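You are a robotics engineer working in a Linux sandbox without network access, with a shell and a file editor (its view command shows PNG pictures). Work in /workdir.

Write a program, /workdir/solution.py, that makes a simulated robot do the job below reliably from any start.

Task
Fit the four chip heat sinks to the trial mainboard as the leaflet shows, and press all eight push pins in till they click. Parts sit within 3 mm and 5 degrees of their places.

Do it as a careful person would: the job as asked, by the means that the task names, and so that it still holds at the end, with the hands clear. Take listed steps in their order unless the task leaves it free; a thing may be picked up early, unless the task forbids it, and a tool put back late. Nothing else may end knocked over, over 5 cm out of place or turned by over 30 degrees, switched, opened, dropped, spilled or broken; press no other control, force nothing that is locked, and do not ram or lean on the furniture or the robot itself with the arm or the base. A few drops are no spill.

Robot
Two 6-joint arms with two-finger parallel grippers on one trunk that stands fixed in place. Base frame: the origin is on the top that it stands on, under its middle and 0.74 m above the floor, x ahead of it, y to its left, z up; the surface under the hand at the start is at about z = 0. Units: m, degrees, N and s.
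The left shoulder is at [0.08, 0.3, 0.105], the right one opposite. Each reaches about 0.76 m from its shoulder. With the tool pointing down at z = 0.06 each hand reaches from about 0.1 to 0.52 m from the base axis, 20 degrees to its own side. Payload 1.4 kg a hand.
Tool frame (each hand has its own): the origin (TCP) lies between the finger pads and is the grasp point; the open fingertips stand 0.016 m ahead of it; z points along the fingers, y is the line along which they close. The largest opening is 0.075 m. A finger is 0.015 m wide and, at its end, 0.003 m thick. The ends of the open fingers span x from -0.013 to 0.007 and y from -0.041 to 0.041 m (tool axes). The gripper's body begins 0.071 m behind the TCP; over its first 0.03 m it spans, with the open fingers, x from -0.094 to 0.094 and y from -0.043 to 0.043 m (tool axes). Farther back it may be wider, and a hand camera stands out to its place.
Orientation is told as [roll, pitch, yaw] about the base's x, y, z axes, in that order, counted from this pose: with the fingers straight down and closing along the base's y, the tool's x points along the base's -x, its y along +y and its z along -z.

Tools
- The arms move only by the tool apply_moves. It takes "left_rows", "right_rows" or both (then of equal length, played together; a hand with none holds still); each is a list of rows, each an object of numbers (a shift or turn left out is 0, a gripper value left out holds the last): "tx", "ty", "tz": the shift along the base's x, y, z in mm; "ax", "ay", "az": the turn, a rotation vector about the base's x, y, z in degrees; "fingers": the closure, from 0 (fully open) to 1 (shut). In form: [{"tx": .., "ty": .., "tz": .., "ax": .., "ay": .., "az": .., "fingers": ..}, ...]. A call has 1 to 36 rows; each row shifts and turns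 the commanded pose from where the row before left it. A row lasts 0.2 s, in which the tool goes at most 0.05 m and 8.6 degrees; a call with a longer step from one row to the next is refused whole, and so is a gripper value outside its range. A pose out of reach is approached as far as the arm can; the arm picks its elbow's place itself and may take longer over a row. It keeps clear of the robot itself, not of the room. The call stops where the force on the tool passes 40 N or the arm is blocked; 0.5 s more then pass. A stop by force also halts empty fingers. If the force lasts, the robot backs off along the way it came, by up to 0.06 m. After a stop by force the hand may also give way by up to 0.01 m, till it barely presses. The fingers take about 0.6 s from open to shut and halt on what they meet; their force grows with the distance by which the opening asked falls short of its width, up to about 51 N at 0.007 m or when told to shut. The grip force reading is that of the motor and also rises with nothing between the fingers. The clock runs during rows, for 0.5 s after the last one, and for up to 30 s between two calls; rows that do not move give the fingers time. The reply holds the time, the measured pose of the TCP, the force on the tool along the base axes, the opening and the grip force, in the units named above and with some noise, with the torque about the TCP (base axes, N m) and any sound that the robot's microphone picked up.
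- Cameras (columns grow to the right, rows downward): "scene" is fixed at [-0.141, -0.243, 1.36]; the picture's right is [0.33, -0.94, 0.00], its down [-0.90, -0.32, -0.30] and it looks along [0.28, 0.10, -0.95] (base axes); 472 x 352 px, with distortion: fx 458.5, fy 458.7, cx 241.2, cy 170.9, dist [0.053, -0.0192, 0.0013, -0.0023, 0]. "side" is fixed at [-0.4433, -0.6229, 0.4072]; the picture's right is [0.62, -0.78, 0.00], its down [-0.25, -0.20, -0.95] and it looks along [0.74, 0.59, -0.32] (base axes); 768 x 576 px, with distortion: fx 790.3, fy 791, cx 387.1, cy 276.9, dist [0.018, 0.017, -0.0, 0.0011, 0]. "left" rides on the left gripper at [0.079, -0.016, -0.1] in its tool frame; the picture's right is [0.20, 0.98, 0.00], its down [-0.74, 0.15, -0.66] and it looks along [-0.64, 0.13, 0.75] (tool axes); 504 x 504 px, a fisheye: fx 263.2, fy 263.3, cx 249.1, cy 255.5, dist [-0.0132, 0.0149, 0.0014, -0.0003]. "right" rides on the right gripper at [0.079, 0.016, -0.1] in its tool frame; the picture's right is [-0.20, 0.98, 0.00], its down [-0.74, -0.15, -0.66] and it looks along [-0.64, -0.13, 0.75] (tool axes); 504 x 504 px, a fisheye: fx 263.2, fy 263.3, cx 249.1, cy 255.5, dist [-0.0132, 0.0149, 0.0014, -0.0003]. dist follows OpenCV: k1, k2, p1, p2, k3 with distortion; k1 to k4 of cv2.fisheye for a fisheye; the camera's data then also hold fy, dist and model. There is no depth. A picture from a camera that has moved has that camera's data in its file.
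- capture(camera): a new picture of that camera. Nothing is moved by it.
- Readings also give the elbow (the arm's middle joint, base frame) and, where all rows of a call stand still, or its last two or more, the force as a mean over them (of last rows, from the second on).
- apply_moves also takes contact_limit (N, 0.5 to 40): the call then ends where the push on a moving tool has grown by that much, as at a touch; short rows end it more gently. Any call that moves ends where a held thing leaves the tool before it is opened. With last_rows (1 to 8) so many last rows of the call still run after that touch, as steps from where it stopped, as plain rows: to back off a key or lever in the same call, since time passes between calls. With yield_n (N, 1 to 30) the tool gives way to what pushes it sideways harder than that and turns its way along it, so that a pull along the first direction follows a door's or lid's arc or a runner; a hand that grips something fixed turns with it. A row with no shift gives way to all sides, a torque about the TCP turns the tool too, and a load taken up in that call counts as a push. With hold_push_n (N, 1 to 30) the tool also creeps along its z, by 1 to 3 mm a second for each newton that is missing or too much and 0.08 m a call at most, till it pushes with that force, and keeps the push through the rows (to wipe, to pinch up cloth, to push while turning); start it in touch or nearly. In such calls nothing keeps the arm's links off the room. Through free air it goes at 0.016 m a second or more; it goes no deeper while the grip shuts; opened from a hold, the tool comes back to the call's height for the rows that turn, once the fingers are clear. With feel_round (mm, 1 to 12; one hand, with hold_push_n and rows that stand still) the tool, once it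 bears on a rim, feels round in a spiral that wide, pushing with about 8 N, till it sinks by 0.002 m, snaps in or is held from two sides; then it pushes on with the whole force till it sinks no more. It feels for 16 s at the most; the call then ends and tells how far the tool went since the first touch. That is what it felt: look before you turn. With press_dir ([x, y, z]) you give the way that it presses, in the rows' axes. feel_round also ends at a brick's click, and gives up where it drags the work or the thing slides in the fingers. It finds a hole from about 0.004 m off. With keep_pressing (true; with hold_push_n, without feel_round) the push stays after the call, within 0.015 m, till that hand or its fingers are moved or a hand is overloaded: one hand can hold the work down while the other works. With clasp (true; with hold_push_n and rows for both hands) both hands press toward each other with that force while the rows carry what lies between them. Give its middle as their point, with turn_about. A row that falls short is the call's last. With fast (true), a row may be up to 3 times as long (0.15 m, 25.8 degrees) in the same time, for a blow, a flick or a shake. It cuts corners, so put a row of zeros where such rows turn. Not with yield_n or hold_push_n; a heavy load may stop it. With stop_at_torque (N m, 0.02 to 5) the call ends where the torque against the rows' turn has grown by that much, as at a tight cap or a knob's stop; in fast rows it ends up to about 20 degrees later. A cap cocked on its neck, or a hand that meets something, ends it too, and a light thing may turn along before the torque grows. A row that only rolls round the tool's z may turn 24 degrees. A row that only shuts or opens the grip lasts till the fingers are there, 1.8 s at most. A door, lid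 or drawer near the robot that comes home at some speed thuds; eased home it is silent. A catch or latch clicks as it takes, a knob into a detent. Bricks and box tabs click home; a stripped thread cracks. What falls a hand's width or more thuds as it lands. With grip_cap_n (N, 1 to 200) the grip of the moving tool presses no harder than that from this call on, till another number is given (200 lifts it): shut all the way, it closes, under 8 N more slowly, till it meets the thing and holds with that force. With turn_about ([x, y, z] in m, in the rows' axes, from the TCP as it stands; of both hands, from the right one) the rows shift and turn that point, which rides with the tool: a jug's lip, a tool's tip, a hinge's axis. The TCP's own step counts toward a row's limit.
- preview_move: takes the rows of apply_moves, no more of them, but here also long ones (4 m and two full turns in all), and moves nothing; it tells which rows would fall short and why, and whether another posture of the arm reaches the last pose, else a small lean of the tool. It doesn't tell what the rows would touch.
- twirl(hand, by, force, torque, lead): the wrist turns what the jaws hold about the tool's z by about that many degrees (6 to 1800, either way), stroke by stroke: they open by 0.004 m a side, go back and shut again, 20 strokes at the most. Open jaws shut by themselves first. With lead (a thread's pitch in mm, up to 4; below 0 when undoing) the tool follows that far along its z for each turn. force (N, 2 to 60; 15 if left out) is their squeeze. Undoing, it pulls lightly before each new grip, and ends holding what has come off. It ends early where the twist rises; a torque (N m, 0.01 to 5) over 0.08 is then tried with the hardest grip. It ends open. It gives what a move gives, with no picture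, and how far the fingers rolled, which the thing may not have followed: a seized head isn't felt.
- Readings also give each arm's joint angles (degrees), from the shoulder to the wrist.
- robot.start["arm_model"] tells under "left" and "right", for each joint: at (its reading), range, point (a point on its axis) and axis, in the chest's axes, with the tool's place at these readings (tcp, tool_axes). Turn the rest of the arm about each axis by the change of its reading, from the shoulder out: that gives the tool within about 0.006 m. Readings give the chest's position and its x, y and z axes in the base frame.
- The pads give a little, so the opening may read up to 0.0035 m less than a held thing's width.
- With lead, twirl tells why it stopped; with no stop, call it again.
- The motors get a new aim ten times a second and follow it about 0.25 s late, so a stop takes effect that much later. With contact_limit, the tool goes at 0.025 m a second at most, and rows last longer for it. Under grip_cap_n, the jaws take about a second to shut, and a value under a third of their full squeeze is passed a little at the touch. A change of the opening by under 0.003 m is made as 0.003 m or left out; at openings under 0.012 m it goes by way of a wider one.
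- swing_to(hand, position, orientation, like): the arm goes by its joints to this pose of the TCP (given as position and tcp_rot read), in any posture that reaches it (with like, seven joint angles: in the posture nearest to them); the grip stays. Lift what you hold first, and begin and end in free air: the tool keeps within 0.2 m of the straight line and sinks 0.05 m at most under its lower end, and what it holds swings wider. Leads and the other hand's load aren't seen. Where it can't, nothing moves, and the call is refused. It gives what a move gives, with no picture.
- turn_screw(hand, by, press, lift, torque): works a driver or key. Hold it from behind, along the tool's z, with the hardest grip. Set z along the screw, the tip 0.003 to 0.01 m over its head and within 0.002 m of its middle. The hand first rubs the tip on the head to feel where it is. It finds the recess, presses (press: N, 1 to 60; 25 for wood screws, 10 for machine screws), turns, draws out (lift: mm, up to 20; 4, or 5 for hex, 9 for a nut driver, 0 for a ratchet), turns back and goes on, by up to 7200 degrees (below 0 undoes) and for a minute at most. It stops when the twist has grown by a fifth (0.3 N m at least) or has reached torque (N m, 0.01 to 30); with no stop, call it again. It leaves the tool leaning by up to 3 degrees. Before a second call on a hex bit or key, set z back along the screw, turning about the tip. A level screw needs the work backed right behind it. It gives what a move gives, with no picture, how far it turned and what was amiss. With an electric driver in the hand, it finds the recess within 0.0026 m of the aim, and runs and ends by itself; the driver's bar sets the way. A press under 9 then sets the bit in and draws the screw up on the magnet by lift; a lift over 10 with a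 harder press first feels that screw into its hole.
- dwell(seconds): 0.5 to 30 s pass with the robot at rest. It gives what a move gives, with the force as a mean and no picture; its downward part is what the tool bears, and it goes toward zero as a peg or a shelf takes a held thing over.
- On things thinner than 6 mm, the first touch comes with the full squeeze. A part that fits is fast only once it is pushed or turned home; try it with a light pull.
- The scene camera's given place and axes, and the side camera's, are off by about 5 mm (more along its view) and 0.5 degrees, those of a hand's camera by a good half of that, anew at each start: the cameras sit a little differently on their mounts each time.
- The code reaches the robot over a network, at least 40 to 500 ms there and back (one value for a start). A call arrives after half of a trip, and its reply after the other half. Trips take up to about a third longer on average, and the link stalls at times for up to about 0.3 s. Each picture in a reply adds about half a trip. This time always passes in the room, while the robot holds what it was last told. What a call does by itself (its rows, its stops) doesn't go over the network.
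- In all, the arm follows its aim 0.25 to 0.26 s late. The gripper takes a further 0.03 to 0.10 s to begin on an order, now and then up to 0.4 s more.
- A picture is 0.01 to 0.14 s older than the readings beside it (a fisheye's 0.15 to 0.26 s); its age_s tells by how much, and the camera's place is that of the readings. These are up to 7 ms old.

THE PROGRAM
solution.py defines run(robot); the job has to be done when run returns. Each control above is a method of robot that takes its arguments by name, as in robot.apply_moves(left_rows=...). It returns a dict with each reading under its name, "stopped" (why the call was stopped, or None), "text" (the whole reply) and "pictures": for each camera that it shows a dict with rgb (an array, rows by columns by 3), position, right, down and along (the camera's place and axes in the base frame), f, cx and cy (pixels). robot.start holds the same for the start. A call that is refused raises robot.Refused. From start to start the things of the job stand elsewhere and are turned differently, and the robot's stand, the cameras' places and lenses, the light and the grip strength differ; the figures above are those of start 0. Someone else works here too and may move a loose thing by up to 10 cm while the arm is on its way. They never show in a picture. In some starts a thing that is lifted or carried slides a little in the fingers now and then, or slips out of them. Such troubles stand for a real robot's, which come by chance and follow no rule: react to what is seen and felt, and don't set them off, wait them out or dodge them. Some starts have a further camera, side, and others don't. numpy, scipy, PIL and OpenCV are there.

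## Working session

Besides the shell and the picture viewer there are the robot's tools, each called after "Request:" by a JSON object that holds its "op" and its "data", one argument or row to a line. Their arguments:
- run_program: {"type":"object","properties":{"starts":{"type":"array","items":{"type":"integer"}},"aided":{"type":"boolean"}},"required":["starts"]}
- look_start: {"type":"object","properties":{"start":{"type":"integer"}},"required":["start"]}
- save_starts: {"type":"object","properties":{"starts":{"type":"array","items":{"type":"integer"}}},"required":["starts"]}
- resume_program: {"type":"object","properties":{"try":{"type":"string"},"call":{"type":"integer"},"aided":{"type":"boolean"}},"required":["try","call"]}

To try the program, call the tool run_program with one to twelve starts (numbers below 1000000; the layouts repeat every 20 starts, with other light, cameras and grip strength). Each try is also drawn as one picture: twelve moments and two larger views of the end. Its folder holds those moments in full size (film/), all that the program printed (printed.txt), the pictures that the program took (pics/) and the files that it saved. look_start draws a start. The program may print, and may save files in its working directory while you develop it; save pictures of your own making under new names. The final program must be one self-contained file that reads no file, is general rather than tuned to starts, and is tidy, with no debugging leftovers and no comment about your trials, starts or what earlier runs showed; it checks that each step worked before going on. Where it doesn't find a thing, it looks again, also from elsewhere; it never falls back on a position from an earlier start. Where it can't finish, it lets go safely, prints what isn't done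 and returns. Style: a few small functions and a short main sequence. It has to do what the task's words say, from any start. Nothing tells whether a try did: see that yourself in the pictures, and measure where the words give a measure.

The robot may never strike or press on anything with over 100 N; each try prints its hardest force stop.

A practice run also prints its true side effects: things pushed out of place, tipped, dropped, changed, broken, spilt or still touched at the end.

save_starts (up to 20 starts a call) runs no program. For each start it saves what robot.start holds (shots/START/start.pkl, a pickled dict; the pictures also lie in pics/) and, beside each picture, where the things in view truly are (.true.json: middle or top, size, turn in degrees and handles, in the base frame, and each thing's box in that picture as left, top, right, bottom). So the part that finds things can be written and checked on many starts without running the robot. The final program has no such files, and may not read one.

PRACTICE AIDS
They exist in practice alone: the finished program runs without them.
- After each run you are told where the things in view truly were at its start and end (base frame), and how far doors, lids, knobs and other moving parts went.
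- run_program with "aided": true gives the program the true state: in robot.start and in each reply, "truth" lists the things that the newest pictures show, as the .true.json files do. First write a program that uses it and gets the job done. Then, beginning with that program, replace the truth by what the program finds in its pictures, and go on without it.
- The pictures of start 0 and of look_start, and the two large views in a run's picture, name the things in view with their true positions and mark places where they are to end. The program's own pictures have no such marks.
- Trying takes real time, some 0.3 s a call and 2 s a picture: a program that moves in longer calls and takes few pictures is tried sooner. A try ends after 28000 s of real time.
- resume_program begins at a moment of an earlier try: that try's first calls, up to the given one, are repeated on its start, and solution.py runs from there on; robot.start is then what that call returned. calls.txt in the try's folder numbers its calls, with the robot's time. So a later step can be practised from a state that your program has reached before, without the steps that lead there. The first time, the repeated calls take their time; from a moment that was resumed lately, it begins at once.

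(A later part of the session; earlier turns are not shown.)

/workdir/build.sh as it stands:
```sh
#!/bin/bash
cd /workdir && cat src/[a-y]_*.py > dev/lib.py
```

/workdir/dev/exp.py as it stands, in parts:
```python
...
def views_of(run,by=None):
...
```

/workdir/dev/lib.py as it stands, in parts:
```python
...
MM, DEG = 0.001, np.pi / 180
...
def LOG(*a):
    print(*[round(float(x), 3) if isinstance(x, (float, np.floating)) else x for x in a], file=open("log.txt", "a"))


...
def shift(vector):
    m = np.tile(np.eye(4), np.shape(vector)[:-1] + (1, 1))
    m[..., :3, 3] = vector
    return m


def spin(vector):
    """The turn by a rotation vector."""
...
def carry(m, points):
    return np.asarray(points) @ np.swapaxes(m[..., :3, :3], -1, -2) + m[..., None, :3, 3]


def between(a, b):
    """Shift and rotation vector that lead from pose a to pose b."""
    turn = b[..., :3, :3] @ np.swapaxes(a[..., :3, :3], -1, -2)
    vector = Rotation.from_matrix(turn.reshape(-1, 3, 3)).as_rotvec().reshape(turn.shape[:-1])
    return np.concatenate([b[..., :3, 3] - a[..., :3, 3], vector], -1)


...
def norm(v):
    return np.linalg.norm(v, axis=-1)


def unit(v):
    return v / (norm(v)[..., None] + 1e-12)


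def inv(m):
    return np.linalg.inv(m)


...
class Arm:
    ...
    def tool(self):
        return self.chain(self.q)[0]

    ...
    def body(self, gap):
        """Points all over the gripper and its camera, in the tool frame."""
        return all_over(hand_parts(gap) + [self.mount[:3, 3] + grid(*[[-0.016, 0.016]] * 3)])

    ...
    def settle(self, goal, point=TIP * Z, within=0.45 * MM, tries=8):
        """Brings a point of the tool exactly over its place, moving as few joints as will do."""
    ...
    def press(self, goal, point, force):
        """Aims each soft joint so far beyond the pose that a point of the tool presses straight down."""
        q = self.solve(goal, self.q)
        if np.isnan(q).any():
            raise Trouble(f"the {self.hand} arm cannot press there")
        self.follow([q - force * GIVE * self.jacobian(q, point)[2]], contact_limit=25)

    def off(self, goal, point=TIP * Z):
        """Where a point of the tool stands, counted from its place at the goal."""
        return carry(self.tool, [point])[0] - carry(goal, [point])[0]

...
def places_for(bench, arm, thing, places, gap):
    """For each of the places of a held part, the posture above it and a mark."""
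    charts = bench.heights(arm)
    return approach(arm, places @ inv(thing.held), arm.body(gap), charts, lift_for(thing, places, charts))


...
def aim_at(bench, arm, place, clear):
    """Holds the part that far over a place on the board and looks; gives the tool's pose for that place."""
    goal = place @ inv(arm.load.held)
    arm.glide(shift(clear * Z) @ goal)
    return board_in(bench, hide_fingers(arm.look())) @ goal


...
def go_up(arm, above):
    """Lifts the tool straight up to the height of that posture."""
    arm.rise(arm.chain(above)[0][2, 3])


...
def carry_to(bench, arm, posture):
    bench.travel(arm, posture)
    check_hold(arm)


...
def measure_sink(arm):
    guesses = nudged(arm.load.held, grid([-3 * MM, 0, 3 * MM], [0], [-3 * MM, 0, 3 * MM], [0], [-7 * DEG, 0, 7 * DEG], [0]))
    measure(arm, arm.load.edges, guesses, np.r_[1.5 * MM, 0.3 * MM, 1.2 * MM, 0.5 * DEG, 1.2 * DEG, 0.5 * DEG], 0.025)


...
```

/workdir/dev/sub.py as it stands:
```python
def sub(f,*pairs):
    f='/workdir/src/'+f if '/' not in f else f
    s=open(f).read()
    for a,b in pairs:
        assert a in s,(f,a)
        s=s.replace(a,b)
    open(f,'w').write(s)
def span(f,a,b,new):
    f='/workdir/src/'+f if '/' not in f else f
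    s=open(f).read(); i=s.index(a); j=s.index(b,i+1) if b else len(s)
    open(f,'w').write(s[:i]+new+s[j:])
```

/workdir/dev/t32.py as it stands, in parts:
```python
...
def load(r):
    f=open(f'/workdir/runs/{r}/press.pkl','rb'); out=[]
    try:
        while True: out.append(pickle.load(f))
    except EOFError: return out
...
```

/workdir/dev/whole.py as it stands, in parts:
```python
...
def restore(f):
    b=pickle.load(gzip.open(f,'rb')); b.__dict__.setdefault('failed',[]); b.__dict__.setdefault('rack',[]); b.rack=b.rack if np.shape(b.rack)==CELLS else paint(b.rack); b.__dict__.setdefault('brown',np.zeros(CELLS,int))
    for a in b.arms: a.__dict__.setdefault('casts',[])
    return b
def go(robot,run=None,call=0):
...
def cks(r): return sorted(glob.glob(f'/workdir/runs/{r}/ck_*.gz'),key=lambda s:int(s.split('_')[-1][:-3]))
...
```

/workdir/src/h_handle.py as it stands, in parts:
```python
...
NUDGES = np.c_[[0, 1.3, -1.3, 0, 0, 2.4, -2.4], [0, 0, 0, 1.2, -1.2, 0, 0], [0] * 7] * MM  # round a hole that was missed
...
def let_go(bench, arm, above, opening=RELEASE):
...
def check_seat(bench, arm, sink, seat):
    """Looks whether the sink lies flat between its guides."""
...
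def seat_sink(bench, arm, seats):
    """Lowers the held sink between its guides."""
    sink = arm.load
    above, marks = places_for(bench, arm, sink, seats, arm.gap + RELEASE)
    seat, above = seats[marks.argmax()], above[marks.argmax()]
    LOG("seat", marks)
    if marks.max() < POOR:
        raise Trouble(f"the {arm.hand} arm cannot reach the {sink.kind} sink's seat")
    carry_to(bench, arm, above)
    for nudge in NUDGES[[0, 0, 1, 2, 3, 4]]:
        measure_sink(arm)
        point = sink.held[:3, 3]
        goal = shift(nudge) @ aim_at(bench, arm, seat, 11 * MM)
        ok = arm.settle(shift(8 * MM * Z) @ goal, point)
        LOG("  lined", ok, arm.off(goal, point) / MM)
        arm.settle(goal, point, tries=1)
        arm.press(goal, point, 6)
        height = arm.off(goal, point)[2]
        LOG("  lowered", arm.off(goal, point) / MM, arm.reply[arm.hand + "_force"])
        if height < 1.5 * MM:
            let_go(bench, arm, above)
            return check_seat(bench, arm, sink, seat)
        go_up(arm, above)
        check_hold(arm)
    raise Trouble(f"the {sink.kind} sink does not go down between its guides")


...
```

```bash
cd /workdir && awk '$1>=390 && $1<=398' runs/070_start72/tap.txt | cut -c1-420; echo; sed -n 40,100p runs/070_start66/log.txt | cut -c1-130; cat dev/tap.py
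```

```text
390 apply_moves {'right_rows': 3} None [0.2254, -0.3779, 0.0257] [1.7, -0.9, -0.6] 0.0203 0.0 []
391 apply_moves {'right_rows': 3} None [0.2243, -0.3783, 0.0267] [1.2, 0.3, -0.6] 0.0203 0.0 []
392 apply_moves {'right_rows': 5, 'contact_limit': 25} None [0.2242, -0.3784, 0.0193] [1.3, -0.6, 4.8] 0.0203 0.0 []
393 apply_moves {'right_rows': 2, 'grip_cap_n': 200} None [0.2234, -0.3788, 0.0193] [0.2, 1.0, 4.5] 0.0086 50.8 []
394 apply_moves {'right_rows': 6} None [0.2246, -0.3784, 0.0507] [-0.1, -0.2, -2.7] 0.0086 51.2 []
395 apply_moves {'right_rows': 36} stopped in row 32 (right hand): the held thing left the tool; the commanded pose is now the measured one [0.3227, -0.0728, 0.181] [1.7, 1.8, 0.6] 0.0 34.7 ['heard: thud', 'stopped in row 32 (right hand): the held thing left the tool; the commanded pose is now the measured one']
396 apply_moves {'right_rows': 28} None [0.1295, -0.5749, 0.1951] [-0.6, 1.8, -2.2] 0.0 35.5 []
397 swing_to {'hand': 'right', 'position': [0.13056287011538908, -0.5751797720465367, 0.19727271918668277], 'orientation': [-0.5391001614842055, -15.477283213144666, -78.96708046135115], 'like': [-75.3, -0.5, 0.0, 88.4, 76.3, 91.7, 2.9]} None [0.1295, -0.5742, 0.1968] [0.0, 2.2, -3.0] 0.0 35.2 []
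398 apply_moves {'left_rows': 2, 'grip_cap_n': 200} None [0.1393, 0.5924, 0.2061] [0.4, 0.0, -0.2] 0.0146 0.1 []

  in hand 0.773 [-0.09  0.32 -0.96 -0.14  0.27  0.43]
  board 0.961 [-0.72  0.21  0.82  0.02  0.15  0.02]
  lined True [ 0.04 -0.01  8.43]
  lowered [ 1.53 -0.01 -1.4 ] [4.2, 0.1, 9.3]
  board 0.965 [-1.07  0.06  0.84 -0.03  0.22  0.06]
  seated 0.734 [ 0.02 -0.19 -0.    0.2  -0.11 -0.2 ]
== fit_sink gold call 272 cpu 100
pick gold left 84 3.165 [348.06 574.24   0.57]
  spot 0.913 0.849 [-0.4   0.99 -0.76 -0.04 -0.01 -0.32]
  down [ 0.08  0.03 -0.37] [-0.2, 0.5, 1.4]
  held 0.039 [ 0.71 -0.   20.69]
seat [3.3 3.3]
  in hand 0.839 [ 0.73  0.18 -0.46 -0.26 -1.42  0.28]
  board 0.886 [ 0.33 -0.03  0.37 -0.06 -0.03  0.02]
  lined True [ 0.16 -0.08  6.92]
  lowered [ 2.31 -0.64  3.18] [2.5, -0.2, 10.8]
  in hand 0.821 [-0.24  0.1   0.51 -0.02  0.37 -0.01]
  board 0.902 [ 0.4  -0.68  0.34 -0.26  0.    0.05]
  lined True [0.22 0.13 8.95]
  lowered [ 0.31 -0.13  2.15] [1.8, -0.6, 12.4]
  in hand 0.786 [-0.1   0.03  0.01 -0.16 -0.31  0.08]
  board 0.878 [ 0.37 -0.24  0.39 -0.23  0.01  0.  ]
  lined True [0.15 0.15 8.41]
  lowered [0.96 0.19 2.48] [0.2, -1.7, 11.1]
  in hand 0.804 [ 0.1   0.01 -0.03 -0.06  0.31 -0.01]
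  board 0.903 [ 0.45 -0.32  0.5  -0.14 -0.02  0.01]
  lined True [ 0.04 -0.17  7.56]
  lowered [-1.11 -0.05  2.99] [2.9, 0.0, 12.1]
  in hand 0.821 [-0.02  0.04  0.03  0.   -0.33 -0.01]
  board 0.91 [ 0.61  0.22  0.26 -0.12 -0.02  0.07]
  lined True [-0.16 -0.11  7.84]
  lowered [ 1.87 -0.62  2.58] [1.1, -1.1, 13.3]
  in hand 0.786 [ 0.01  0.01  0.03 -0.08  0.27 -0.08]
  board 0.878 [ 0.31 -0.37  0.43 -0.14  0.01  0.02]
  lined True [0.25 0.02 8.49]
  lowered [-0.68 -0.02  2.33] [2.9, 0.8, 12.8]
TROUBLE the gold sink does not go down between its guides
== stand_back call 351 cpu 107
set down 3.7 [240. -35.   0.]
  down [-0.86  1.42  1.13] [1.1, -0.5, 3.5]
search ['pin', 'gold'] [ 0.24 -0.03  0.  ]
found gold 0.737 [237.97 -32.05   2.16] [0.01 0.   1.  ]
search ['pin'] None
anchor True [-0.7  -1.7   0.3  -0.08  0.06  0.02]
closer pin 0.497 0.771 [376.61   4.78   5.98]
found pin 0.771 [377.29   4.62   5.64] [ 0.16  0.99 -0.04]
== clear_board call 454 cpu 147
== fit_sink black call 454 cpu 147
== fit_sink gold call 454 cpu 147
pick gold left 192 3.165 [237.97 -32.05   1.5 ]
anchor True [-0.7   0.1  -3.3   0.49  0.21 -0.03]
  spot 0.913 0.855 [ 0.25 -1.47 -0.97  0.01 -0.   -0.28]
  down [-1.15  0.14 -3.74] [0.3, -1.1, 0.3]
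  held 0.039 [ 0.91  0.   18.13]
seat [1.76 1.6 ]
  in hand 0.816 [-0.07  0.47 -0.45  0.16  0.15  0.52]
  board 0.99 [ 0.91 -0.66  0.18 -0.1  -0.19 -0.05]
  lined True [-0.06 -0.01  7.44]
  lowered [ 1.64 -1.28  2.5 ] [1.5, -0.1, 11.2]
  in hand 0.694 [-0.46  0.1   0.48 -0.1   0.56  0.01]
  board 1.0 [ 0.61 -0.41 -0.18 -0.06 -0.15 -0.02]
import pickle, time, numpy as np
np.set_printoptions(precision=2,suppress=True,linewidth=170)
class Tap:
    """Wraps the robot; keeps the truth and counts calls."""
    def __init__(s,robot):
        s.robot=robot; s.start=robot.start; s.Refused=robot.Refused; s.n=0; s.truth=[]; s.log=open('tap.txt','w'); s.t0=time.time()
        s.note(robot.start)
    def note(s,r):
        t=r.get('truth')
        if t is not None:
            s.last=t['things'] if isinstance(t,dict) else t; s.truth.append((s.n,s.last))
    def __getattr__(s,name):
        def call(**k):
            r=getattr(s.robot,name)(**k); s.n+=1; s.note(r)
            extra=[l for l in r.get('text','').split('\n') if l and not any(l.startswith(a) for a in ('left_','right_','chest','clock')) and 'joints allow' not in l]
            h='left' if 'left_rows' in k else 'right'
            print(s.n,name,{a:(len(b) if a.endswith('rows') and isinstance(b,list) else b) for a,b in k.items()},r.get('stopped'),r.get(h+'_position'),r.get(h+'_force'),r.get(h+'_finger_gap'),r.get(h+'_grasp_force'),extra if name!='capture' else '',file=s.log,flush=True)
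            return r
        return call
def dump(name,bench,**more):
    for k in more.values():
        if isinstance(k,list):
            for v in k:
                if hasattr(v,'open'): v.open=np.packbits(v.open,axis=1)
    keep=[bench.robot]+[a.robot for a in bench.arms]
    bench.robot=None
    for a in bench.arms: a.robot=None
    vs=[v for k in more.values() if isinstance(k,list) for v in k if hasattr(v,'rgb')]; rg=[v.rgb for v in vs]
    for v in vs: v.rgb=None
    for v,_,_ in bench.sightings: v.rgb=v.rgb
    pickle.dump(dict(bench=bench,**more),open(name,'wb'))
    for v,r in zip(vs,rg): v.rgb=r; v.open=np.unpackbits(v.open,axis=1,count=r.shape[1])
    bench.robot=keep[0]
    for a in bench.arms: a.robot=keep[0]
def load(name):
    import cv2
    d=pickle.load(open(name,'rb'))
    for k in d.values():
        if isinstance(k,list):
            for v in k:
                if hasattr(v,'rgb'): v.rgb=cv2.GaussianBlur(v.lens['rgb'].astype(np.float32),(0,0),0.6); v.open=np.unpackbits(v.open,axis=1,count=v.rgb.shape[1])
    return d
```

```bash
cd /workdir && sed -n 100,112p runs/070_start66/log.txt | cut -c1-130; cat > dev/t52.py <<'EOF'
import sys,re; sys.path+=['/workdir/dev','/workdir']
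from whole import *
run=sys.argv[1]; a0,a1=int(sys.argv[2]),int(sys.argv[3])
b=restore(cks(run)[0]); print(b.board[:2,3],between(np.eye(4),b.board)[5]/DEG)
for v in views_of('/workdir/runs/'+run):
    if a0<=v.r['n']<=a1 and v.r['truth'] and v.arm.load:
        a=v.arm; m=a.tool@a.load.held; exp=carry(m,[a.load.body[2]/2*Z])[0]
        c=min([x for x in v.r['truth'] if 'sink' in x['name']],key=lambda x:norm(np.array(x['centre'])-exp))
        print(v.r['n'],v.r['by'][0],(exp/MM).round(1),((np.array(c['centre'])-exp)/MM).round(1),round(np.arctan2(m[1,0],m[0,0])/DEG,1),round(np.arccos(m[2,2])/DEG,1),{k:c[k] for k in c if k in('yaw','turn','tilt')})
print(c)
EOF
python dev/t52.py 070_start66 272 351
```

```text
  board 1.0 [ 0.61 -0.41 -0.18 -0.06 -0.15 -0.02]
  lined True [-0.01 -0.02  8.45]
  lowered [ 0.04 -0.43 -1.08] [2.6, -1.8, 10.2]
  board 0.991 [ 0.49 -0.64  0.09 -0.12 -0.07  0.01]
  seated 0.826 [-0.08 -0.2   0.2   0.12 -0.1  -0.32]
== fit_sink blue call 483 cpu 150
pick blue left 30 2.865 [275.07 462.6   -3.69]
  spot 0.906 0.689 [-1.17 -0.64  2.86  0.11 -0.1  -0.41]
  down [-0.84 -0.77 -1.14] [0.2, 0.1, 1.1]
  held 0.035 [-0.39  0.   20.74]
seat [  2.6 -99. ]
  in hand 0.862 [ 0.63  0.17 -1.02 -0.27 -0.58 -0.02]
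  board 0.937 [ 0.5   0.23  0.29  0.06 -0.14  0.11]
[0.36 0.25] 0.13692443827345813
286 measure [396.7 193.3  51.8] [ 3.3 -4.3  0.2] 0.1 0.3 {'yaw': -90.0, 'tilt': 0}
288 aim_at [398.8 193.7  33.6] [ 3.2 -3.7 -0.6] 0.0 0.2 {'yaw': -90.0, 'tilt': 1}
294 measure [399.6 192.4  51.1] [ 3.4 -3.4 -1.1] 0.0 0.4 {'yaw': -90.0, 'tilt': 1}
296 aim_at [397.9 192.9  32.4] [ 3.1 -2.9 -0.4] 0.0 0.1 {'yaw': -90.0, 'tilt': 1}
306 measure [399.3 191.4  50.2] [ 3.7 -3.4 -0.2] -0.0 0.6 {'yaw': -90.0, 'tilt': 1}
308 aim_at [397.7 193.8  33. ] [ 3.3 -3.8  0. ] 0.2 0.1 {'yaw': -89.0, 'tilt': 1}
316 measure [400.8 192.7  50.7] [ 4.2 -3.7  0.3] 0.1 0.1 {'yaw': -90.0, 'tilt': 1}
318 aim_at [398.  193.4  32.5] [ 3.  -3.4 -0.5] 0.1 0.2 {'yaw': -90.0, 'tilt': 1}
326 measure [396.9 192.2  52.1] [ 4.1 -3.2 -0.1] -0.0 0.7 {'yaw': -90.0, 'tilt': 1}
328 aim_at [398.8 193.8  31.7] [ 3.2 -3.8  0.3] 0.2 0.3 {'yaw': -90.0, 'tilt': 1}
339 measure [399.9 193.9  51.3] [ 4.1 -3.9 -0.3] 0.0 0.1 {'yaw': -90.0, 'tilt': 1}
341 aim_at [398.6 193.   33.3] [ 3.4 -3.  -0.3] 0.2 0.4 {'yaw': -90.0, 'tilt': 1}
{'name': 'chip heat sink', 'centre': [0.402, 0.19, 0.033], 'size': [0.078, 0.04, 0.018], 'yaw': -90.0, 'tilt': 1, 'foot_top_z': [0.024, 0.043]}
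```

```bash
cd /workdir && cat > dev/t53.py <<'EOF'
import glob,re,numpy as np
np.set_printoptions(precision=1,suppress=True,linewidth=170)
R=[]
for f in sorted(glob.glob('/workdir/runs/0[5-9]*_start*/log.txt')):
    first=True
    for l in open(f):
        n=[float(x) for x in re.findall(r'-?\d+\.?\d*(?:e-?\d+)?',l)]
        if l.startswith('pick'): kind,hand=l.split()[1:3]; g=int(n[0]); first=True
        if l.startswith('  lowered'): R.append((f[14:25],kind,hand,g,first,n)); first=False
F=[r for r in R if r[4]]
h=np.array([r[5][2] for r in F]); print(len(F),(h>1.5).sum(),np.histogram(h,np.arange(-4,10))[0])
for r in R:
    if r[5][2]>1.5 and r[4]: print(r[0],r[1],r[2],r[3],np.array(r[5]))
ok=np.array([r[5] for r in F if r[5][2]<1.5]); print(ok.mean(0),ok.std(0))
EOF
python dev/t53.py
```

```text
150 26 [ 0 10 49 49 12  8 10  5  1  0  0  0  0]
055_start48 blue left 144 [ 0.5 -0.9  3.   1.5  0.2 11.4]
055_start49 black left 198 [-0.5 -0.5  3.5  1.1  1.  10.2]
055_start49 silver left 192 [ 0.8 -1.1  2.7 -1.  -1.5  9.2]
057_start51 gold right 84 [ 1.5  1.9  2.9  3.4  2.  11.5]
060_start54 black left 90 [-0.3  0.7  4.8  1.7 -1.5 11.5]
060_start54 gold right 84 [ 1.5  1.1  3.1  1.2  1.6 11.3]
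060_start56 gold left 192 [-2.2 -0.3  1.9  3.4 -0.4 11.9]
060_start57 black left 198 [ 0.  -0.7  1.6 -0.1  0.8 10.6]
060_start57 gold left 192 [-1.6  0.2 18.3 -1.2  1.8 13.3]
060_start57 gold left 192 [ 1.4 -1.  13.6  1.9 -2.  14.3]
060_start57 gold left 192 [-0.2  1.  18.3 -3.5  2.6 13.1]
060_start57 gold left 192 [ 0.2  0.4 18.  -2.8  2.1 13.1]
060_start57 gold left 192 [-0.3  0.6 19.8 -3.1  2.3 13.9]
062_start55 black left 198 [-0.7 -0.6  1.7 -0.7  2.8  9.1]
062_start55 gold left 150 [-0.3 -2.7  2.   1.4 -3.  10.7]
062_start58 gold left 84 [ 1.6 -2.   1.8 -0.2 -0.1  9.6]
062_start59 silver left 192 [-0.7 -1.2  2.8  3.2 -3.5 12.1]
063_start60 gold right 198 [ 1.4  0.8  2.6  1.9 -0.5 11.1]
065_start63 gold right 192 [ 1.   0.7  2.8  2.2  0.2 11.3]
065_start63 silver right 192 [-0.3 -0.6  3.6  1.4  1.4  9.4]
065_start65 silver left 192 [-0.5  0.5  2.5  0.5 -2.5 13.3]
065_start68 gold left 42 [ 0.8 -1.4  2.2 -0.4  0.   9. ]
070_start66 gold left 84 [ 2.3 -0.6  3.2  2.5 -0.2 10.8]
070_start66 gold left 192 [ 1.6 -1.3  2.5  1.5 -0.1 11.2]
070_start71 silver left 84 [ 1.2 -1.8  2.7  0.9 -2.3 11.3]
070_start86 black left 18 [ 3.7  0.3  2.9  1.9  0.9 11.6]
[-0.4 -0.  -1.   2.  -0.9  9.2] [0.6 0.7 0.8 1.3 2.1 1.4]
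```

```bash
cd /workdir && cat > dev/t54.py <<'EOF'
import sys,re; sys.path+=['/workdir/dev','/workdir']
from whole import *
run=sys.argv[1]; ns=list(map(int,sys.argv[2:]))
T=[]
for v in views_of('/workdir/runs/'+run):
    if v.r['n'] in ns:
        im=cv2.imread(v.name); T.append(cv2.resize(im[90:400,80:420],None,fx=2.6,fy=2.6,interpolation=cv2.INTER_CUBIC))
cv2.imwrite('/workdir/o.png',np.hstack(T))
EOF
python dev/t54.py 070_start66 306 308
```

```text
(no output)
```

View /workdir/o.png

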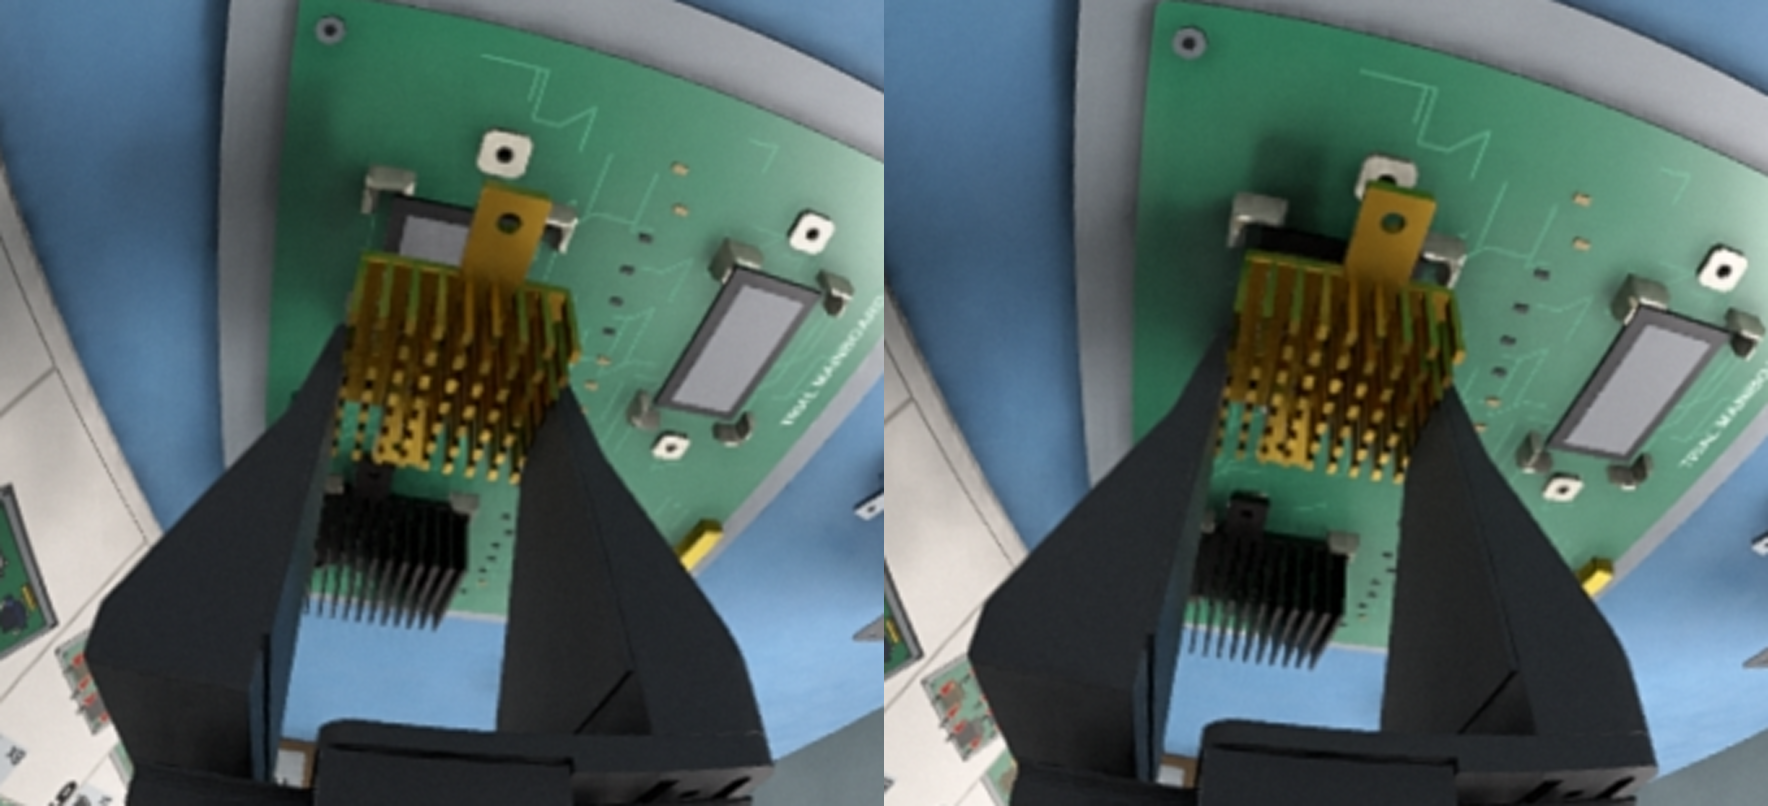

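```bash
cd /workdir && python - <<'EOF'
import sys; sys.path.insert(0,'dev')
from sub import *
sub('src/h_handle.py',
 ("""        arm.press(goal, point, 6)
        height = arm.off(goal, point)[2]
        LOG("  lowered", arm.off(goal, point) / MM, arm.reply[arm.hand + "_force"])
        if height < 1.5 * MM:
            let_go(bench, arm, above)
            return check_seat(bench, arm, sink, seat)
""","""        for turn in np.radians([0, 1.5, -1.5, 3, -3, 0]):
            arm.press(goal @ sink.held @ spin(turn * Z) @ inv(sink.held), point, 6)
            height = arm.off(goal, point)[2]
            LOG("  lowered", arm.off(goal, point) / MM, arm.reply[arm.hand + "_force"], between(goal, arm.tool)[3:] / DEG)
            if not 1.5 * MM < height < 6 * MM:
                break
        if height <= 1.5 * MM:
            let_go(bench, arm, above)
            return check_seat(bench, arm, sink, seat)
"""))
EOF
./build.sh; cat > solution.py <<'EOF'
import sys; sys.path.insert(0,'/workdir/dev')
import whole
def stop(b): raise SystemError
def run(robot): whole.lib.open_holes=stop; whole.go(robot,'070_start66',272)
EOF
grep -n '^==' runs/070_start86/log.txt | head -4
```

```text
22:== clear_board call 159 cpu 73
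23:== fit_sink black call 159 cpu 73
56:== fit_sink gold call 230 cpu 78
70:== fit_sink blue call 253 cpu 80
```

Request:
{"op": "resume_program", "data": {
  "try": "070_start66",
  "call": 272,
  "aided": true
}}

```text
start 66: the program ran to its end; ended at 1119 s after 296 calls; force stops 0; side effects: none; picture: runs/071_start66/film.png
truly, at the start (base frame, m): chip heat sink middle [0.123, 0.435, 0.013], turned 131.0 degrees; chip heat sink middle [0.353, 0.571, 0.009], turned -85.0 degrees; chip heat sink middle [0.277, 0.459, 0.012], turned 117.0 degrees; chip heat sink middle [0.185, 0.226, 0.008], turned -111.0 degrees; push pin middle [0.117, -0.025, 0.004], turned 28.0 degrees; push pin middle [0.179, 0.001, 0.004], turned 158.0 degrees; push pin middle [0.563, 0.073, 0.004], turned -10.0 degrees; push pin middle [0.244, 0.176, 0.004], turned -23.0 degrees; push pin middle [0.439, -0.09, 0.004], turned 158.0 degrees; push pin middle [0.357, 0.075, 0.005], turned 41.0 degrees; push pin middle [0.252, 0.04, 0.004], turned 26.0 degrees; push pin middle [0.381, 0.013, 0.004], turned 80.0 degrees; carton middle [0.48, -0.255, 0.045], turned 0.0 degrees; trial mainboard leaflet middle [0.587, 0.364, 0.133], turned -80.0 degrees; carton middle [0.607, -0.35, 0.51], turned -90.0 degrees
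truly, at the end (base frame, m): chip heat sink middle [0.4, 0.308, 0.026], turned 90.0 degrees; chip heat sink middle [0.402, 0.19, 0.022], turned -90.0 degrees; chip heat sink middle [0.318, 0.314, 0.025], turned 90.0 degrees; chip heat sink middle [0.32, 0.196, 0.021], turned -90.0 degrees; push pin middle [0.117, -0.025, 0.004], turned 28.0 degrees; push pin middle [0.179, 0.001, 0.004], turned 158.0 degrees; push pin middle [0.563, 0.073, 0.004], turned -10.0 degrees; push pin middle [0.244, 0.176, 0.004], turned -23.0 degrees; push pin middle [0.439, -0.09, 0.004], turned 158.0 degrees; push pin middle [0.357, 0.075, 0.005], turned 41.0 degrees; push pin middle [0.252, 0.04, 0.004], turned 26.0 degrees; trial mainboard leaflet middle [0.587, 0.364, 0.133], turned -80.0 degrees; carton middle [0.48, 0.775, 0.045], turned 0.0 degrees
0 troubles; :
          ~~~~~~~~~~^^^^^^^
  File "solution.py", line 3, in stop
    def stop(b): raise SystemError
                 ^^^^^^^^^^^^^^^^^
SystemError
```

```bash
cd /workdir && grep -E 'lowered|seated|pick|lined' runs/071_start66/log.txt | cut -c1-150
```

```text
pick gold left 84 3.165 [348.06 574.24   0.57]
  lined True [-0.22  0.02  7.86]
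  lowered [ 0.01  0.65 -1.35] [1.4, -2.4, 8.7] [ 0.28  0.22 -0.14]
  seated 0.812 [ 0.33  0.29  0.31 -0.14  0.03 -0.03]
pick blue left 30 2.865 [275.07 462.6   -3.69]
  lined True [ 0.35 -0.06  8.03]
  lowered [ 0.01 -0.03  0.01] [2.4, -0.4, 7.2] [ 0.07  0.07 -0.15]
  seated 0.624 [ 0.76 -0.03  0.01  0.27 -0.08 -0.01]
pick silver right 204 3.176 [181.09 228.04   2.17]
  lined False [-0.2  -0.61  6.69]
  lowered [-0.    0.11 -2.78] [-0.1, 0.4, 8.4] [-0.24  0.1  -0.14]
  seated 0.742 [ 0.14 -0.45  1.08 -0.41 -0.02 -0.23]
```

```bash
cd /workdir && cat > dev/seatexp.py <<'EOF'
import whole
from whole import *
orig=lib.seat_sink
def seat_sink(bench, arm, seats):
    sink = arm.load
    above, marks = places_for(bench, arm, sink, seats, arm.gap + RELEASE)
    seat, above = seats[marks.argmax()], above[marks.argmax()]
    carry_to(bench, arm, above)
    for err in [(0,0,1.5),(0,0,-1.5),(1.6,0,0),(-1.6,0,0),(0,1.6,0),(0,-1.6,0),(1,1,1),(-1,1,-1)]:
        measure_sink(arm)
        point = sink.held[:3, 3]
        true = aim_at(bench, arm, seat, 11 * MM)
        goal = shift([err[0]*MM,err[1]*MM,0]) @ true @ sink.held @ spin(err[2]*DEG * Z) @ inv(sink.held)
        arm.settle(shift(8 * MM * Z) @ goal, point)
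        arm.settle(goal, point, tries=1)
        o=[]
        for turn in np.radians([0, 1.5, -1.5, 3, -3, 0]):
            arm.press(goal @ sink.held @ spin(turn * Z) @ inv(sink.held), point, 6)
            off = arm.off(true, point)/MM
            o.append(f"({off[0]:.1f},{off[1]:.1f},{between(true, arm.tool)[5] / DEG:.1f}°) {off[2]:.1f}")
            if not 1.5 < off[2] < 6: break
        LOG('EXP',sink.kind,err,*o)
        go_up(arm, above)
    orig(bench,arm,seats)
lib.seat_sink=seat_sink
def stop(b): raise SystemError
lib.open_holes=stop
EOF
cat > solution.py <<'EOF'
import sys; sys.path.insert(0,'/workdir/dev')
import whole, seatexp
def run(robot): whole.go(robot,'070_start66',272)
EOF
```

```text
(no output)
```

Request:
{"op": "resume_program", "data": {
  "try": "070_start66",
  "call": 272,
  "aided": true
}}

```text
start 66: the program ran to its end; ended at 1447 s after 564 calls; force stops 1, the hardest at 40 N; side effects: none; picture: runs/072_start66/film.png
truly, at the start (base frame, m): chip heat sink middle [0.123, 0.435, 0.013], turned 131.0 degrees; chip heat sink middle [0.353, 0.571, 0.009], turned -85.0 degrees; chip heat sink middle [0.277, 0.459, 0.012], turned 117.0 degrees; chip heat sink middle [0.185, 0.226, 0.008], turned -111.0 degrees; push pin middle [0.117, -0.025, 0.004], turned 28.0 degrees; push pin middle [0.179, 0.001, 0.004], turned 158.0 degrees; push pin middle [0.563, 0.073, 0.004], turned -10.0 degrees; push pin middle [0.244, 0.176, 0.004], turned -23.0 degrees; push pin middle [0.439, -0.09, 0.004], turned 158.0 degrees; push pin middle [0.357, 0.075, 0.005], turned 41.0 degrees; push pin middle [0.252, 0.04, 0.004], turned 26.0 degrees; push pin middle [0.381, 0.013, 0.004], turned 80.0 degrees; carton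 middle [0.48, -0.255, 0.045], turned 0.0 degrees; trial mainboard leaflet middle [0.587, 0.364, 0.133], turned -80.0 degrees; carton middle [0.607, -0.35, 0.51], turned -90.0 degrees
truly, at the end (base frame, m): chip heat sink middle [0.4, 0.308, 0.026], turned 90.0 degrees; chip heat sink middle [0.402, 0.19, 0.022], turned -90.0 degrees; chip heat sink middle [0.318, 0.314, 0.025], turned 90.0 degrees; chip heat sink middle [0.32, 0.196, 0.021], turned -90.0 degrees; push pin middle [0.117, -0.025, 0.004], turned 28.0 degrees; push pin middle [0.179, 0.001, 0.004], turned 158.0 degrees; push pin middle [0.563, 0.073, 0.004], turned -10.0 degrees; push pin middle [0.244, 0.176, 0.004], turned -23.0 degrees; push pin middle [0.439, -0.09, 0.004], turned 158.0 degrees; push pin middle [0.357, 0.075, 0.005], turned 41.0 degrees; push pin middle [0.252, 0.04, 0.004], turned 26.0 degrees; trial mainboard leaflet middle [0.587, 0.364, 0.133], turned -80.0 degrees; carton middle [0.48, 0.775, 0.045], turned 0.0 degrees
0 troubles; ~~~~~~~~~^^^^^^^
  File "/workdir/dev/seatexp.py", line 26, in stop
    def stop(b): raise SystemError
                 ^^^^^^^^^^^^^^^^^
SystemError
```

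```bash
cd /workdir && grep -E 'EXP|TROUB' runs/072_start66/log.txt | cut -c1-200
```

```text
EXP gold (0, 0, 1.5) (-0.4,0.3,0.7°) -0.7
EXP gold (0, 0, -1.5) (-0.3,0.9,-0.8°) -0.3
EXP gold (1.6, 0, 0) (-0.1,0.2,0.0°) -0.1
EXP gold (-1.6, 0, 0) (-0.7,0.4,-0.1°) -0.1
EXP gold (0, 1.6, 0) (0.6,1.8,-0.2°) 2.7 (0.6,2.0,0.6°) 2.7 (0.0,1.6,-1.1°) 2.9 (-0.6,2.5,2.4°) 3.0 (-0.1,1.4,-2.1°) 3.1 (0.8,1.6,-0.4°) 3.0
EXP gold (0, -1.6, 0) (0.3,-2.1,-0.2°) 4.3 (0.2,-1.8,0.9°) 4.2 (0.4,-2.4,-1.3°) 4.2 (-0.7,-1.3,2.5°) 4.1 (0.7,-3.1,-2.6°) 4.0 (0.0,-2.4,-0.5°) 4.1
EXP gold (1, 1, 1) (1.7,0.3,1.2°) 3.1 (2.1,0.4,2.0°) 3.0 (2.3,0.4,0.1°) 3.0 (1.4,0.2,3.2°) 2.9 (3.6,0.8,-1.8°) 2.7 (2.2,0.1,0.9°) 2.5
EXP gold (-1, 1, -1) (-0.4,0.2,-0.8°) -0.3
EXP blue (0, 0, 1.5) (-0.4,-0.0,1.1°) 0.5
EXP blue (0, 0, -1.5) (0.2,0.0,-1.1°) 0.0
EXP blue (1.6, 0, 0) (1.9,0.1,-0.1°) 4.6 (2.4,0.1,1.3°) 4.3 (2.5,0.6,-1.2°) 4.4 (3.3,0.1,2.6°) 4.4 (2.8,1.1,-2.3°) 4.2 (2.8,0.5,-0.4°) 4.3
EXP blue (-1.6, 0, 0) (-0.3,0.1,0.0°) -0.3
EXP blue (0, 1.6, 0) (-0.3,0.5,-0.2°) 0.3
EXP blue (0, -1.6, 0) (0.1,-1.2,0.0°) 0.2
EXP blue (1, 1, 1) (2.1,1.4,1.1°) 4.4 (2.1,1.3,1.8°) 4.4 (2.1,1.4,0.4°) 4.5 (2.3,1.5,3.4°) 4.4 (1.9,1.1,-1.5°) 4.5 (2.0,1.4,-0.0°) 4.5
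EXP blue (-1, 1, -1) (-0.5,1.0,-0.8°) 0.5
EXP silver (0, 0, 1.5) (-0.7,-0.1,1.0°) -1.9
EXP silver (0, 0, -1.5) (-1.0,-1.3,-1.0°) -2.0
EXP silver (1.6, 0, 0) (2.7,1.4,-0.1°) 2.6 (2.1,1.0,1.7°) 3.1 (3.3,1.7,-1.2°) 3.1 (1.9,0.7,2.8°) 3.0 (4.1,2.1,-2.7°) 2.8 (2.7,1.2,0.1°) 2.8
EXP silver (-1.6, 0, 0) (-2.4,-0.0,-0.0°) 3.3 (-2.3,0.2,1.0°) 3.4 (-1.9,-0.6,-1.6°) 3.0 (-3.3,0.6,2.7°) 3.5 (-1.3,-0.9,-2.8°) 3.1 (-2.1,-0.6,-0.5°) 3.2
EXP silver (0, 1.6, 0) (-0.7,-0.6,-0.1°) -2.2
EXP silver (0, -1.6, 0) (0.3,-2.3,-0.0°) 2.5 (-0.7,-2.2,1.3°) 2.5 (0.2,-2.0,-0.9°) 2.5 (-0.9,-1.4,2.2°) 3.0 (-0.3,0.4,-0.9°) -2.0
EXP silver (1, 1, 1) (0.1,-1.3,0.7°) 2.1 (-0.0,-0.9,2.0°) 2.4 (0.9,-0.7,-0.5°) 1.7 (0.4,-0.0,3.1°) 2.1 (1.3,2.4,-0.4°) -0.4
EXP silver (-1, 1, -1) (-0.5,0.9,-0.7°) -1.8
```

```bash
cd /workdir && grep -n -B4 -A3 -E 'stopped in|passed' runs/072_start66/tap.txt | cut -c1-330 | head -30
```

```text
526-798 apply_moves {'right_rows': 4, 'contact_limit': 25} None [0.3187, 0.1871, 0.0397] [-1.3, -1.7, 7.9] 0.0329 53.5 []
527-799 apply_moves {'right_rows': 3, 'contact_limit': 25} None [0.319, 0.1874, 0.0401] [-1.9, 0.3, 7.9] 0.0329 54.5 []
528-800 apply_moves {'right_rows': 3, 'contact_limit': 25} None [0.3173, 0.1889, 0.0398] [2.8, 3.8, 9.4] 0.0329 53.9 []
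529-801 apply_moves {'right_rows': 3, 'contact_limit': 25} None [0.3196, 0.1882, 0.0398] [-2.5, -1.3, 7.0] 0.0329 54.2 []
530:802 apply_moves {'right_rows': 3, 'contact_limit': 25} stopped in row 3 (right hand): the force on the tool passed its limit at 40 N (the readings are from after the stop); the commanded pose is now the measured one [0.3177, 0.1918, 0.0376] [-2.8, -4.0, -0.9] 0.0329 54.7 ['stops so far: 1, the hardest at 40 N', 'stopped in r
531-803 apply_moves {'right_rows': 6} None [0.3207, 0.1879, 0.0659] [-3.2, -3.7, -1.4] 0.0329 54.3 ['stops so far: 1, the hardest at 40 N']
532-804 capture {'camera': 'right'} None None None None None 
533-805 apply_moves {'right_rows': 5} None [0.3142, 0.1889, 0.0489] [2.7, 2.9, 1.9] 0.0329 54.4 ['stops so far: 1, the hardest at 40 N']
```

```bash
cd /workdir && python - <<'EOF'
import sys; sys.path.insert(0,'dev')
from sub import *
sub('dev/seatexp.py',
 ("""        for turn in np.radians([0, 1.5, -1.5, 3, -3, 0]):
            arm.press(goal @ sink.held @ spin(turn * Z) @ inv(sink.held), point, 6)
""","""        arm.press(goal,point,6)
        back=-2.5*MM*unit(arm.off(goal,point)*[1,1,0])
        for turn in [None,0,90,180,270]:
            if turn is not None: arm.press(spin(turn*DEG*Z)@shift(back)@spin(-turn*DEG*Z)@goal, point, 3)
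"""),
 ("""o.append(f"({off[0]:.1f},{off[1]:.1f},{between(true, arm.tool)[5] / DEG:.1f}°) {off[2]:.1f}")""","""o.append(f"({off[0]:.1f},{off[1]:.1f}) {off[2]:.1f}/{norm(np.array(arm.reply[arm.hand+'_force'])):.0f}N")"""),
 ("[(0,0,1.5),(0,0,-1.5),(1.6,0,0),(-1.6,0,0),(0,1.6,0),(0,-1.6,0),(1,1,1),(-1,1,-1)]","[(1.8,0,0),(-1.8,0,0),(0,1.8,0),(0,-1.8,0),(1.3,1.3,0),(-1.3,1.3,0),(1.3,-1.3,0),(-1.3,-1.3,0)]"))
EOF
```

```text
(no output)
```

Request:
{"op": "resume_program", "data": {
  "try": "070_start66",
  "call": 272,
  "aided": true
}}

```text
start 66: the program ran to its end; ended at 1566 s after 628 calls; force stops 0; side effects: none; picture: runs/073_start66/film.png
truly, at the start (base frame, m): chip heat sink middle [0.123, 0.435, 0.013], turned 131.0 degrees; chip heat sink middle [0.353, 0.571, 0.009], turned -85.0 degrees; chip heat sink middle [0.277, 0.459, 0.012], turned 117.0 degrees; chip heat sink middle [0.185, 0.226, 0.008], turned -111.0 degrees; push pin middle [0.117, -0.025, 0.004], turned 28.0 degrees; push pin middle [0.179, 0.001, 0.004], turned 158.0 degrees; push pin middle [0.563, 0.073, 0.004], turned -10.0 degrees; push pin middle [0.244, 0.176, 0.004], turned -23.0 degrees; push pin middle [0.439, -0.09, 0.004], turned 158.0 degrees; push pin middle [0.357, 0.075, 0.005], turned 41.0 degrees; push pin middle [0.252, 0.04, 0.004], turned 26.0 degrees; push pin middle [0.381, 0.013, 0.004], turned 80.0 degrees; carton middle [0.48, -0.255, 0.045], turned 0.0 degrees; trial mainboard leaflet middle [0.587, 0.364, 0.133], turned -80.0 degrees; carton middle [0.607, -0.35, 0.51], turned -90.0 degrees
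truly, at the end (base frame, m): chip heat sink middle [0.4, 0.308, 0.026], turned 90.0 degrees; chip heat sink middle [0.402, 0.19, 0.022], turned -90.0 degrees; chip heat sink middle [0.318, 0.314, 0.025], turned 90.0 degrees; chip heat sink middle [0.32, 0.196, 0.021], turned -90.0 degrees; push pin middle [0.117, -0.025, 0.004], turned 28.0 degrees; push pin middle [0.179, 0.001, 0.004], turned 158.0 degrees; push pin middle [0.563, 0.073, 0.004], turned -10.0 degrees; push pin middle [0.244, 0.176, 0.004], turned -23.0 degrees; push pin middle [0.439, -0.09, 0.004], turned 158.0 degrees; push pin middle [0.357, 0.075, 0.005], turned 41.0 degrees; push pin middle [0.252, 0.04, 0.004], turned 26.0 degrees; trial mainboard leaflet middle [0.587, 0.364, 0.133], turned -80.0 degrees; carton middle [0.48, 0.775, 0.045], turned 0.0 degrees
0 troubles; ~~~~~~~~~^^^^^^^
  File "/workdir/dev/seatexp.py", line 28, in stop
    def stop(b): raise SystemError
                 ^^^^^^^^^^^^^^^^^
SystemError
```

```bash
cd /workdir && grep -E 'EXP|TROUB' runs/073_start66/log.txt | cut -c1-200
```

```text
EXP gold (1.8, 0, 0) (2.4,0.3) 3.7/12N (2.5,-0.2) 4.0/9N (2.5,-0.3) 3.9/8N (2.6,0.2) 3.7/7N (2.6,0.3) 3.7/9N
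EXP gold (-1.8, 0, 0) (-0.5,0.3) -0.4/11N
EXP gold (0, 1.8, 0) (-0.5,1.5) -0.5/11N
EXP gold (0, -1.8, 0) (-0.1,-2.0) 2.7/12N (0.3,-1.5) 3.1/7N (-0.0,-1.9) 3.0/9N (-0.2,-2.7) 3.2/8N (0.1,-2.8) 3.1/8N
EXP gold (1.3, 1.3, 0) (-0.1,1.5) -1.5/11N
EXP gold (-1.3, 1.3, 0) (-0.1,1.3) -0.5/9N
EXP gold (1.3, -1.3, 0) (0.8,-2.1) 3.7/12N (1.2,-1.4) 3.9/8N (1.2,-1.9) 3.8/9N (1.1,-2.4) 4.0/8N (1.2,-2.4) 4.0/7N
EXP gold (-1.3, -1.3, 0) (0.7,-2.4) 2.7/12N (0.6,-2.7) 3.1/10N (-0.1,-2.6) 3.1/9N (-0.1,-2.6) 3.4/7N (0.6,-1.6) 3.3/6N
EXP blue (1.8, 0, 0) (1.6,0.1) 4.5/15N (1.9,-0.2) 4.5/11N (1.9,0.7) 4.7/12N (1.9,0.7) 4.6/10N (2.0,-0.3) 4.5/10N
EXP blue (-1.8, 0, 0) (-0.3,-0.1) -0.1/9N
EXP blue (0, 1.8, 0) (-0.1,2.1) 4.0/13N (0.2,1.0) 4.1/9N (0.4,2.3) 4.2/10N (0.5,2.5) 4.3/11N (0.4,1.6) 4.3/11N
EXP blue (0, -1.8, 0) (-0.2,-0.9) 0.3/7N
EXP blue (1.3, 1.3, 0) (1.9,0.9) 4.3/13N (2.1,1.4) 4.3/11N (2.2,0.7) 4.2/10N (2.5,0.8) 4.3/10N (2.5,1.7) 4.4/11N
EXP blue (-1.3, 1.3, 0) (-0.5,-0.1) -0.3/10N
EXP blue (1.3, -1.3, 0) (-0.3,-0.6) 0.4/12N
EXP blue (-1.3, -1.3, 0) (-0.6,-0.5) -0.1/7N
EXP silver (1.8, 0, 0) (2.7,0.4) 3.7/9N (2.5,0.9) 4.1/5N (2.7,0.8) 4.1/6N (2.9,0.8) 4.4/7N (2.6,1.3) 4.0/9N
EXP silver (-1.8, 0, 0) (-2.1,-1.1) 2.1/8N (-1.7,-0.4) 3.6/7N (-1.9,-0.4) 3.3/8N (-1.9,-0.8) 3.4/8N (-1.1,-0.8) 3.4/5N
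EXP silver (0, 1.8, 0) (0.1,2.2) 1.9/10N (0.3,2.6) 2.5/5N (1.2,2.5) 3.2/7N (0.7,3.2) 3.5/8N (0.3,3.2) 3.0/7N
EXP silver (0, -1.8, 0) (-0.5,-3.4) 2.4/11N (-0.2,-2.9) 3.6/8N (-0.6,-2.5) 3.3/10N (-0.2,-3.1) 3.5/8N (0.4,-3.0) 3.7/6N
EXP silver (1.3, 1.3, 0) (0.4,-0.2) -1.6/9N
EXP silver (-1.3, 1.3, 0) (-0.5,3.0) 1.9/11N (-0.7,3.5) 2.7/5N (-0.0,3.5) 3.4/5N (-0.1,3.6) 3.3/6N (-0.9,3.6) 2.9/5N
EXP silver (1.3, -1.3, 0) (-0.5,-2.3) 3.1/9N (-0.6,-1.9) 3.9/7N (-1.2,-1.3) 3.9/6N (-1.3,-1.6) 4.3/9N (-1.0,-1.8) 4.3/6N
EXP silver (-1.3, -1.3, 0) (-1.4,-1.6) 4.2/11N (-1.3,-0.7) 5.5/6N (-1.9,-0.7) 5.3/9N (-1.6,-1.2) 5.3/7N (-1.3,-1.3) 5.3/7N
```

```bash
cd /workdir && python - <<'EOF'
import sys; sys.path.insert(0,'dev')
from sub import *
sub('src/h_handle.py',
 ("""        for turn in np.radians([0, 1.5, -1.5, 3, -3, 0]):
            arm.press(goal @ sink.held @ spin(turn * Z) @ inv(sink.held), point, 6)
            height = arm.off(goal, point)[2]
            LOG("  lowered", arm.off(goal, point) / MM, arm.reply[arm.hand + "_force"], between(goal, arm.tool)[3:] / DEG)
            if not 1.5 * MM < height < 6 * MM:
                break
        if height <= 1.5 * MM:
""","""        arm.press(goal, point, 6)
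        LOG("  lowered", arm.off(goal, point) / MM, arm.reply[arm.hand + "_force"])
        if arm.off(goal, point)[2] < 1.5 * MM:
"""),
 ("for nudge in NUDGES[[0, 0, 1, 2, 3, 4]]:","for nudge in 0.7 * NUDGES[[0, 0, 0, 1, 2, 3, 4]]:"))
EOF
./build.sh; sed -n 243,275p runs/070_start66/log.txt | cut -c1-130; grep -E 'swing|  pin ' runs/070_start*/log.txt | awk '/swing/{s=$3;x=$4;z=$5} /pin 0/{printf "%s/%.0f/%.0f/%.0f  ", substr($1,15,2), s,x,$4; s=0;x=0}' | fold -w 200
```

```text
  down [-0.93  0.74  1.9 ] [0.4, 4.3, 9.2]
  held 0.009 [-2.13 -0.   13.18]
set down 2.849 [205.  -35.    5.2]
  down [-0.43 -0.04 -0.99] [0.0, 0.2, 0.8]
anchor True [-0.6 -2.3 -0.4  0.   0.   0. ]
pick pin right 354 2.849 [204.45 -34.77   4.34]
anchor True [-1.3   0.1  -1.3  -0.27  0.08  0.2 ]
  spot 0.97 0.52 [ 1.03  0.06  0.1   3.71 -8.84 -0.61]
  down [-0.93 -0.51  0.6 ] [-0.6, 1.5, 4.2]
  held 0.009 [-2.08  0.   11.62]
anchor True [-1.4  -0.8  -0.7   0.08  0.18 -0.2 ]
  swing 85.047 -2.249 21.667 [-0.39  4.39 -5.74]
  in hand 1.0 [  2.34  -0.21   1.28   0.59 -15.11  -0.22]
  pin 0 12.886 [-0.74 -0.21 12.5 ]
insert -99.0 [ 38. -93.] [nan nan nan nan nan nan]
TROUBLE the hand has no room at a hole with the pin held like this
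== stand_back call 956 cpu 206
set down 2.866 [205.   -35.    20.11]
  down [-0.69 -0.41 -0.37] [0.1, 0.3, 0.8]
anchor True [-0.3   1.7  -2.7   0.49  0.12 -0.  ]
search ['pin'] [ 0.2  -0.04  0.02]
anchor True [ 0.1  -0.4   1.8   0.39 -0.09 -0.1 ]
anchor True [ 0.3  -1.3   2.2  -0.39 -0.09  0.  ]
found pin 0.852 [208.12 -38.28   8.06] [-0.87  0.48 -0.09]
== clear_board call 986 cpu 215
== fit_sink black call 986 cpu 215
== fit_sink gold call 986 cpu 215
== fit_sink blue call 986 cpu 215
== fit_sink silver call 986 cpu 216
== fit_pin call 986 cpu 216
pick pin left 354 3.011 [208.12 -38.28   6.7 ]
  spot 1.0 0.892 [ 1.36 -0.95 -0.77  1.11  2.03 -0.21]
  down [ 0.34 -0.79 -0.43] [-0.7, -1.5, 2.6]
66/85/-1/18  66/69/1/25  66/70/1/27  66/69/-1/15  66/85/1/22  66/100/-1/24  66/85/-2/13  66/85/1/26  66/85/1/25  70/85/1/26  70/70/-0/32  70/70/1/29  70/70/0/29  70/85/0/25  70/85/-1/24  70/85/-0/28  
70/85/1/31  71/85/1/16  71/85/1/27  71/85/-0/23  71/70/0/21  71/85/1/24  71/70/-1/20  71/85/-1/17  71/85/-1/25  72/85/-1/26  72/85/0/26  72/69/0/26  72/85/1/24  72/85/-0/17  72/85/-1/20  72/85/1/31  7
2/85/0/33  86/85/-0/22  86/70/1/21  86/55/1/25  86/85/-2/14  86/85/1/27  86/100/-0/21  86/100/1/17  86/85/1/31  89/85/0/26  89/70/-0/25  89/70/-1/17  89/100/0/23  89/100/1/24  89/100/1/22  89/85/1/31 
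 89/85/-1/25  
```

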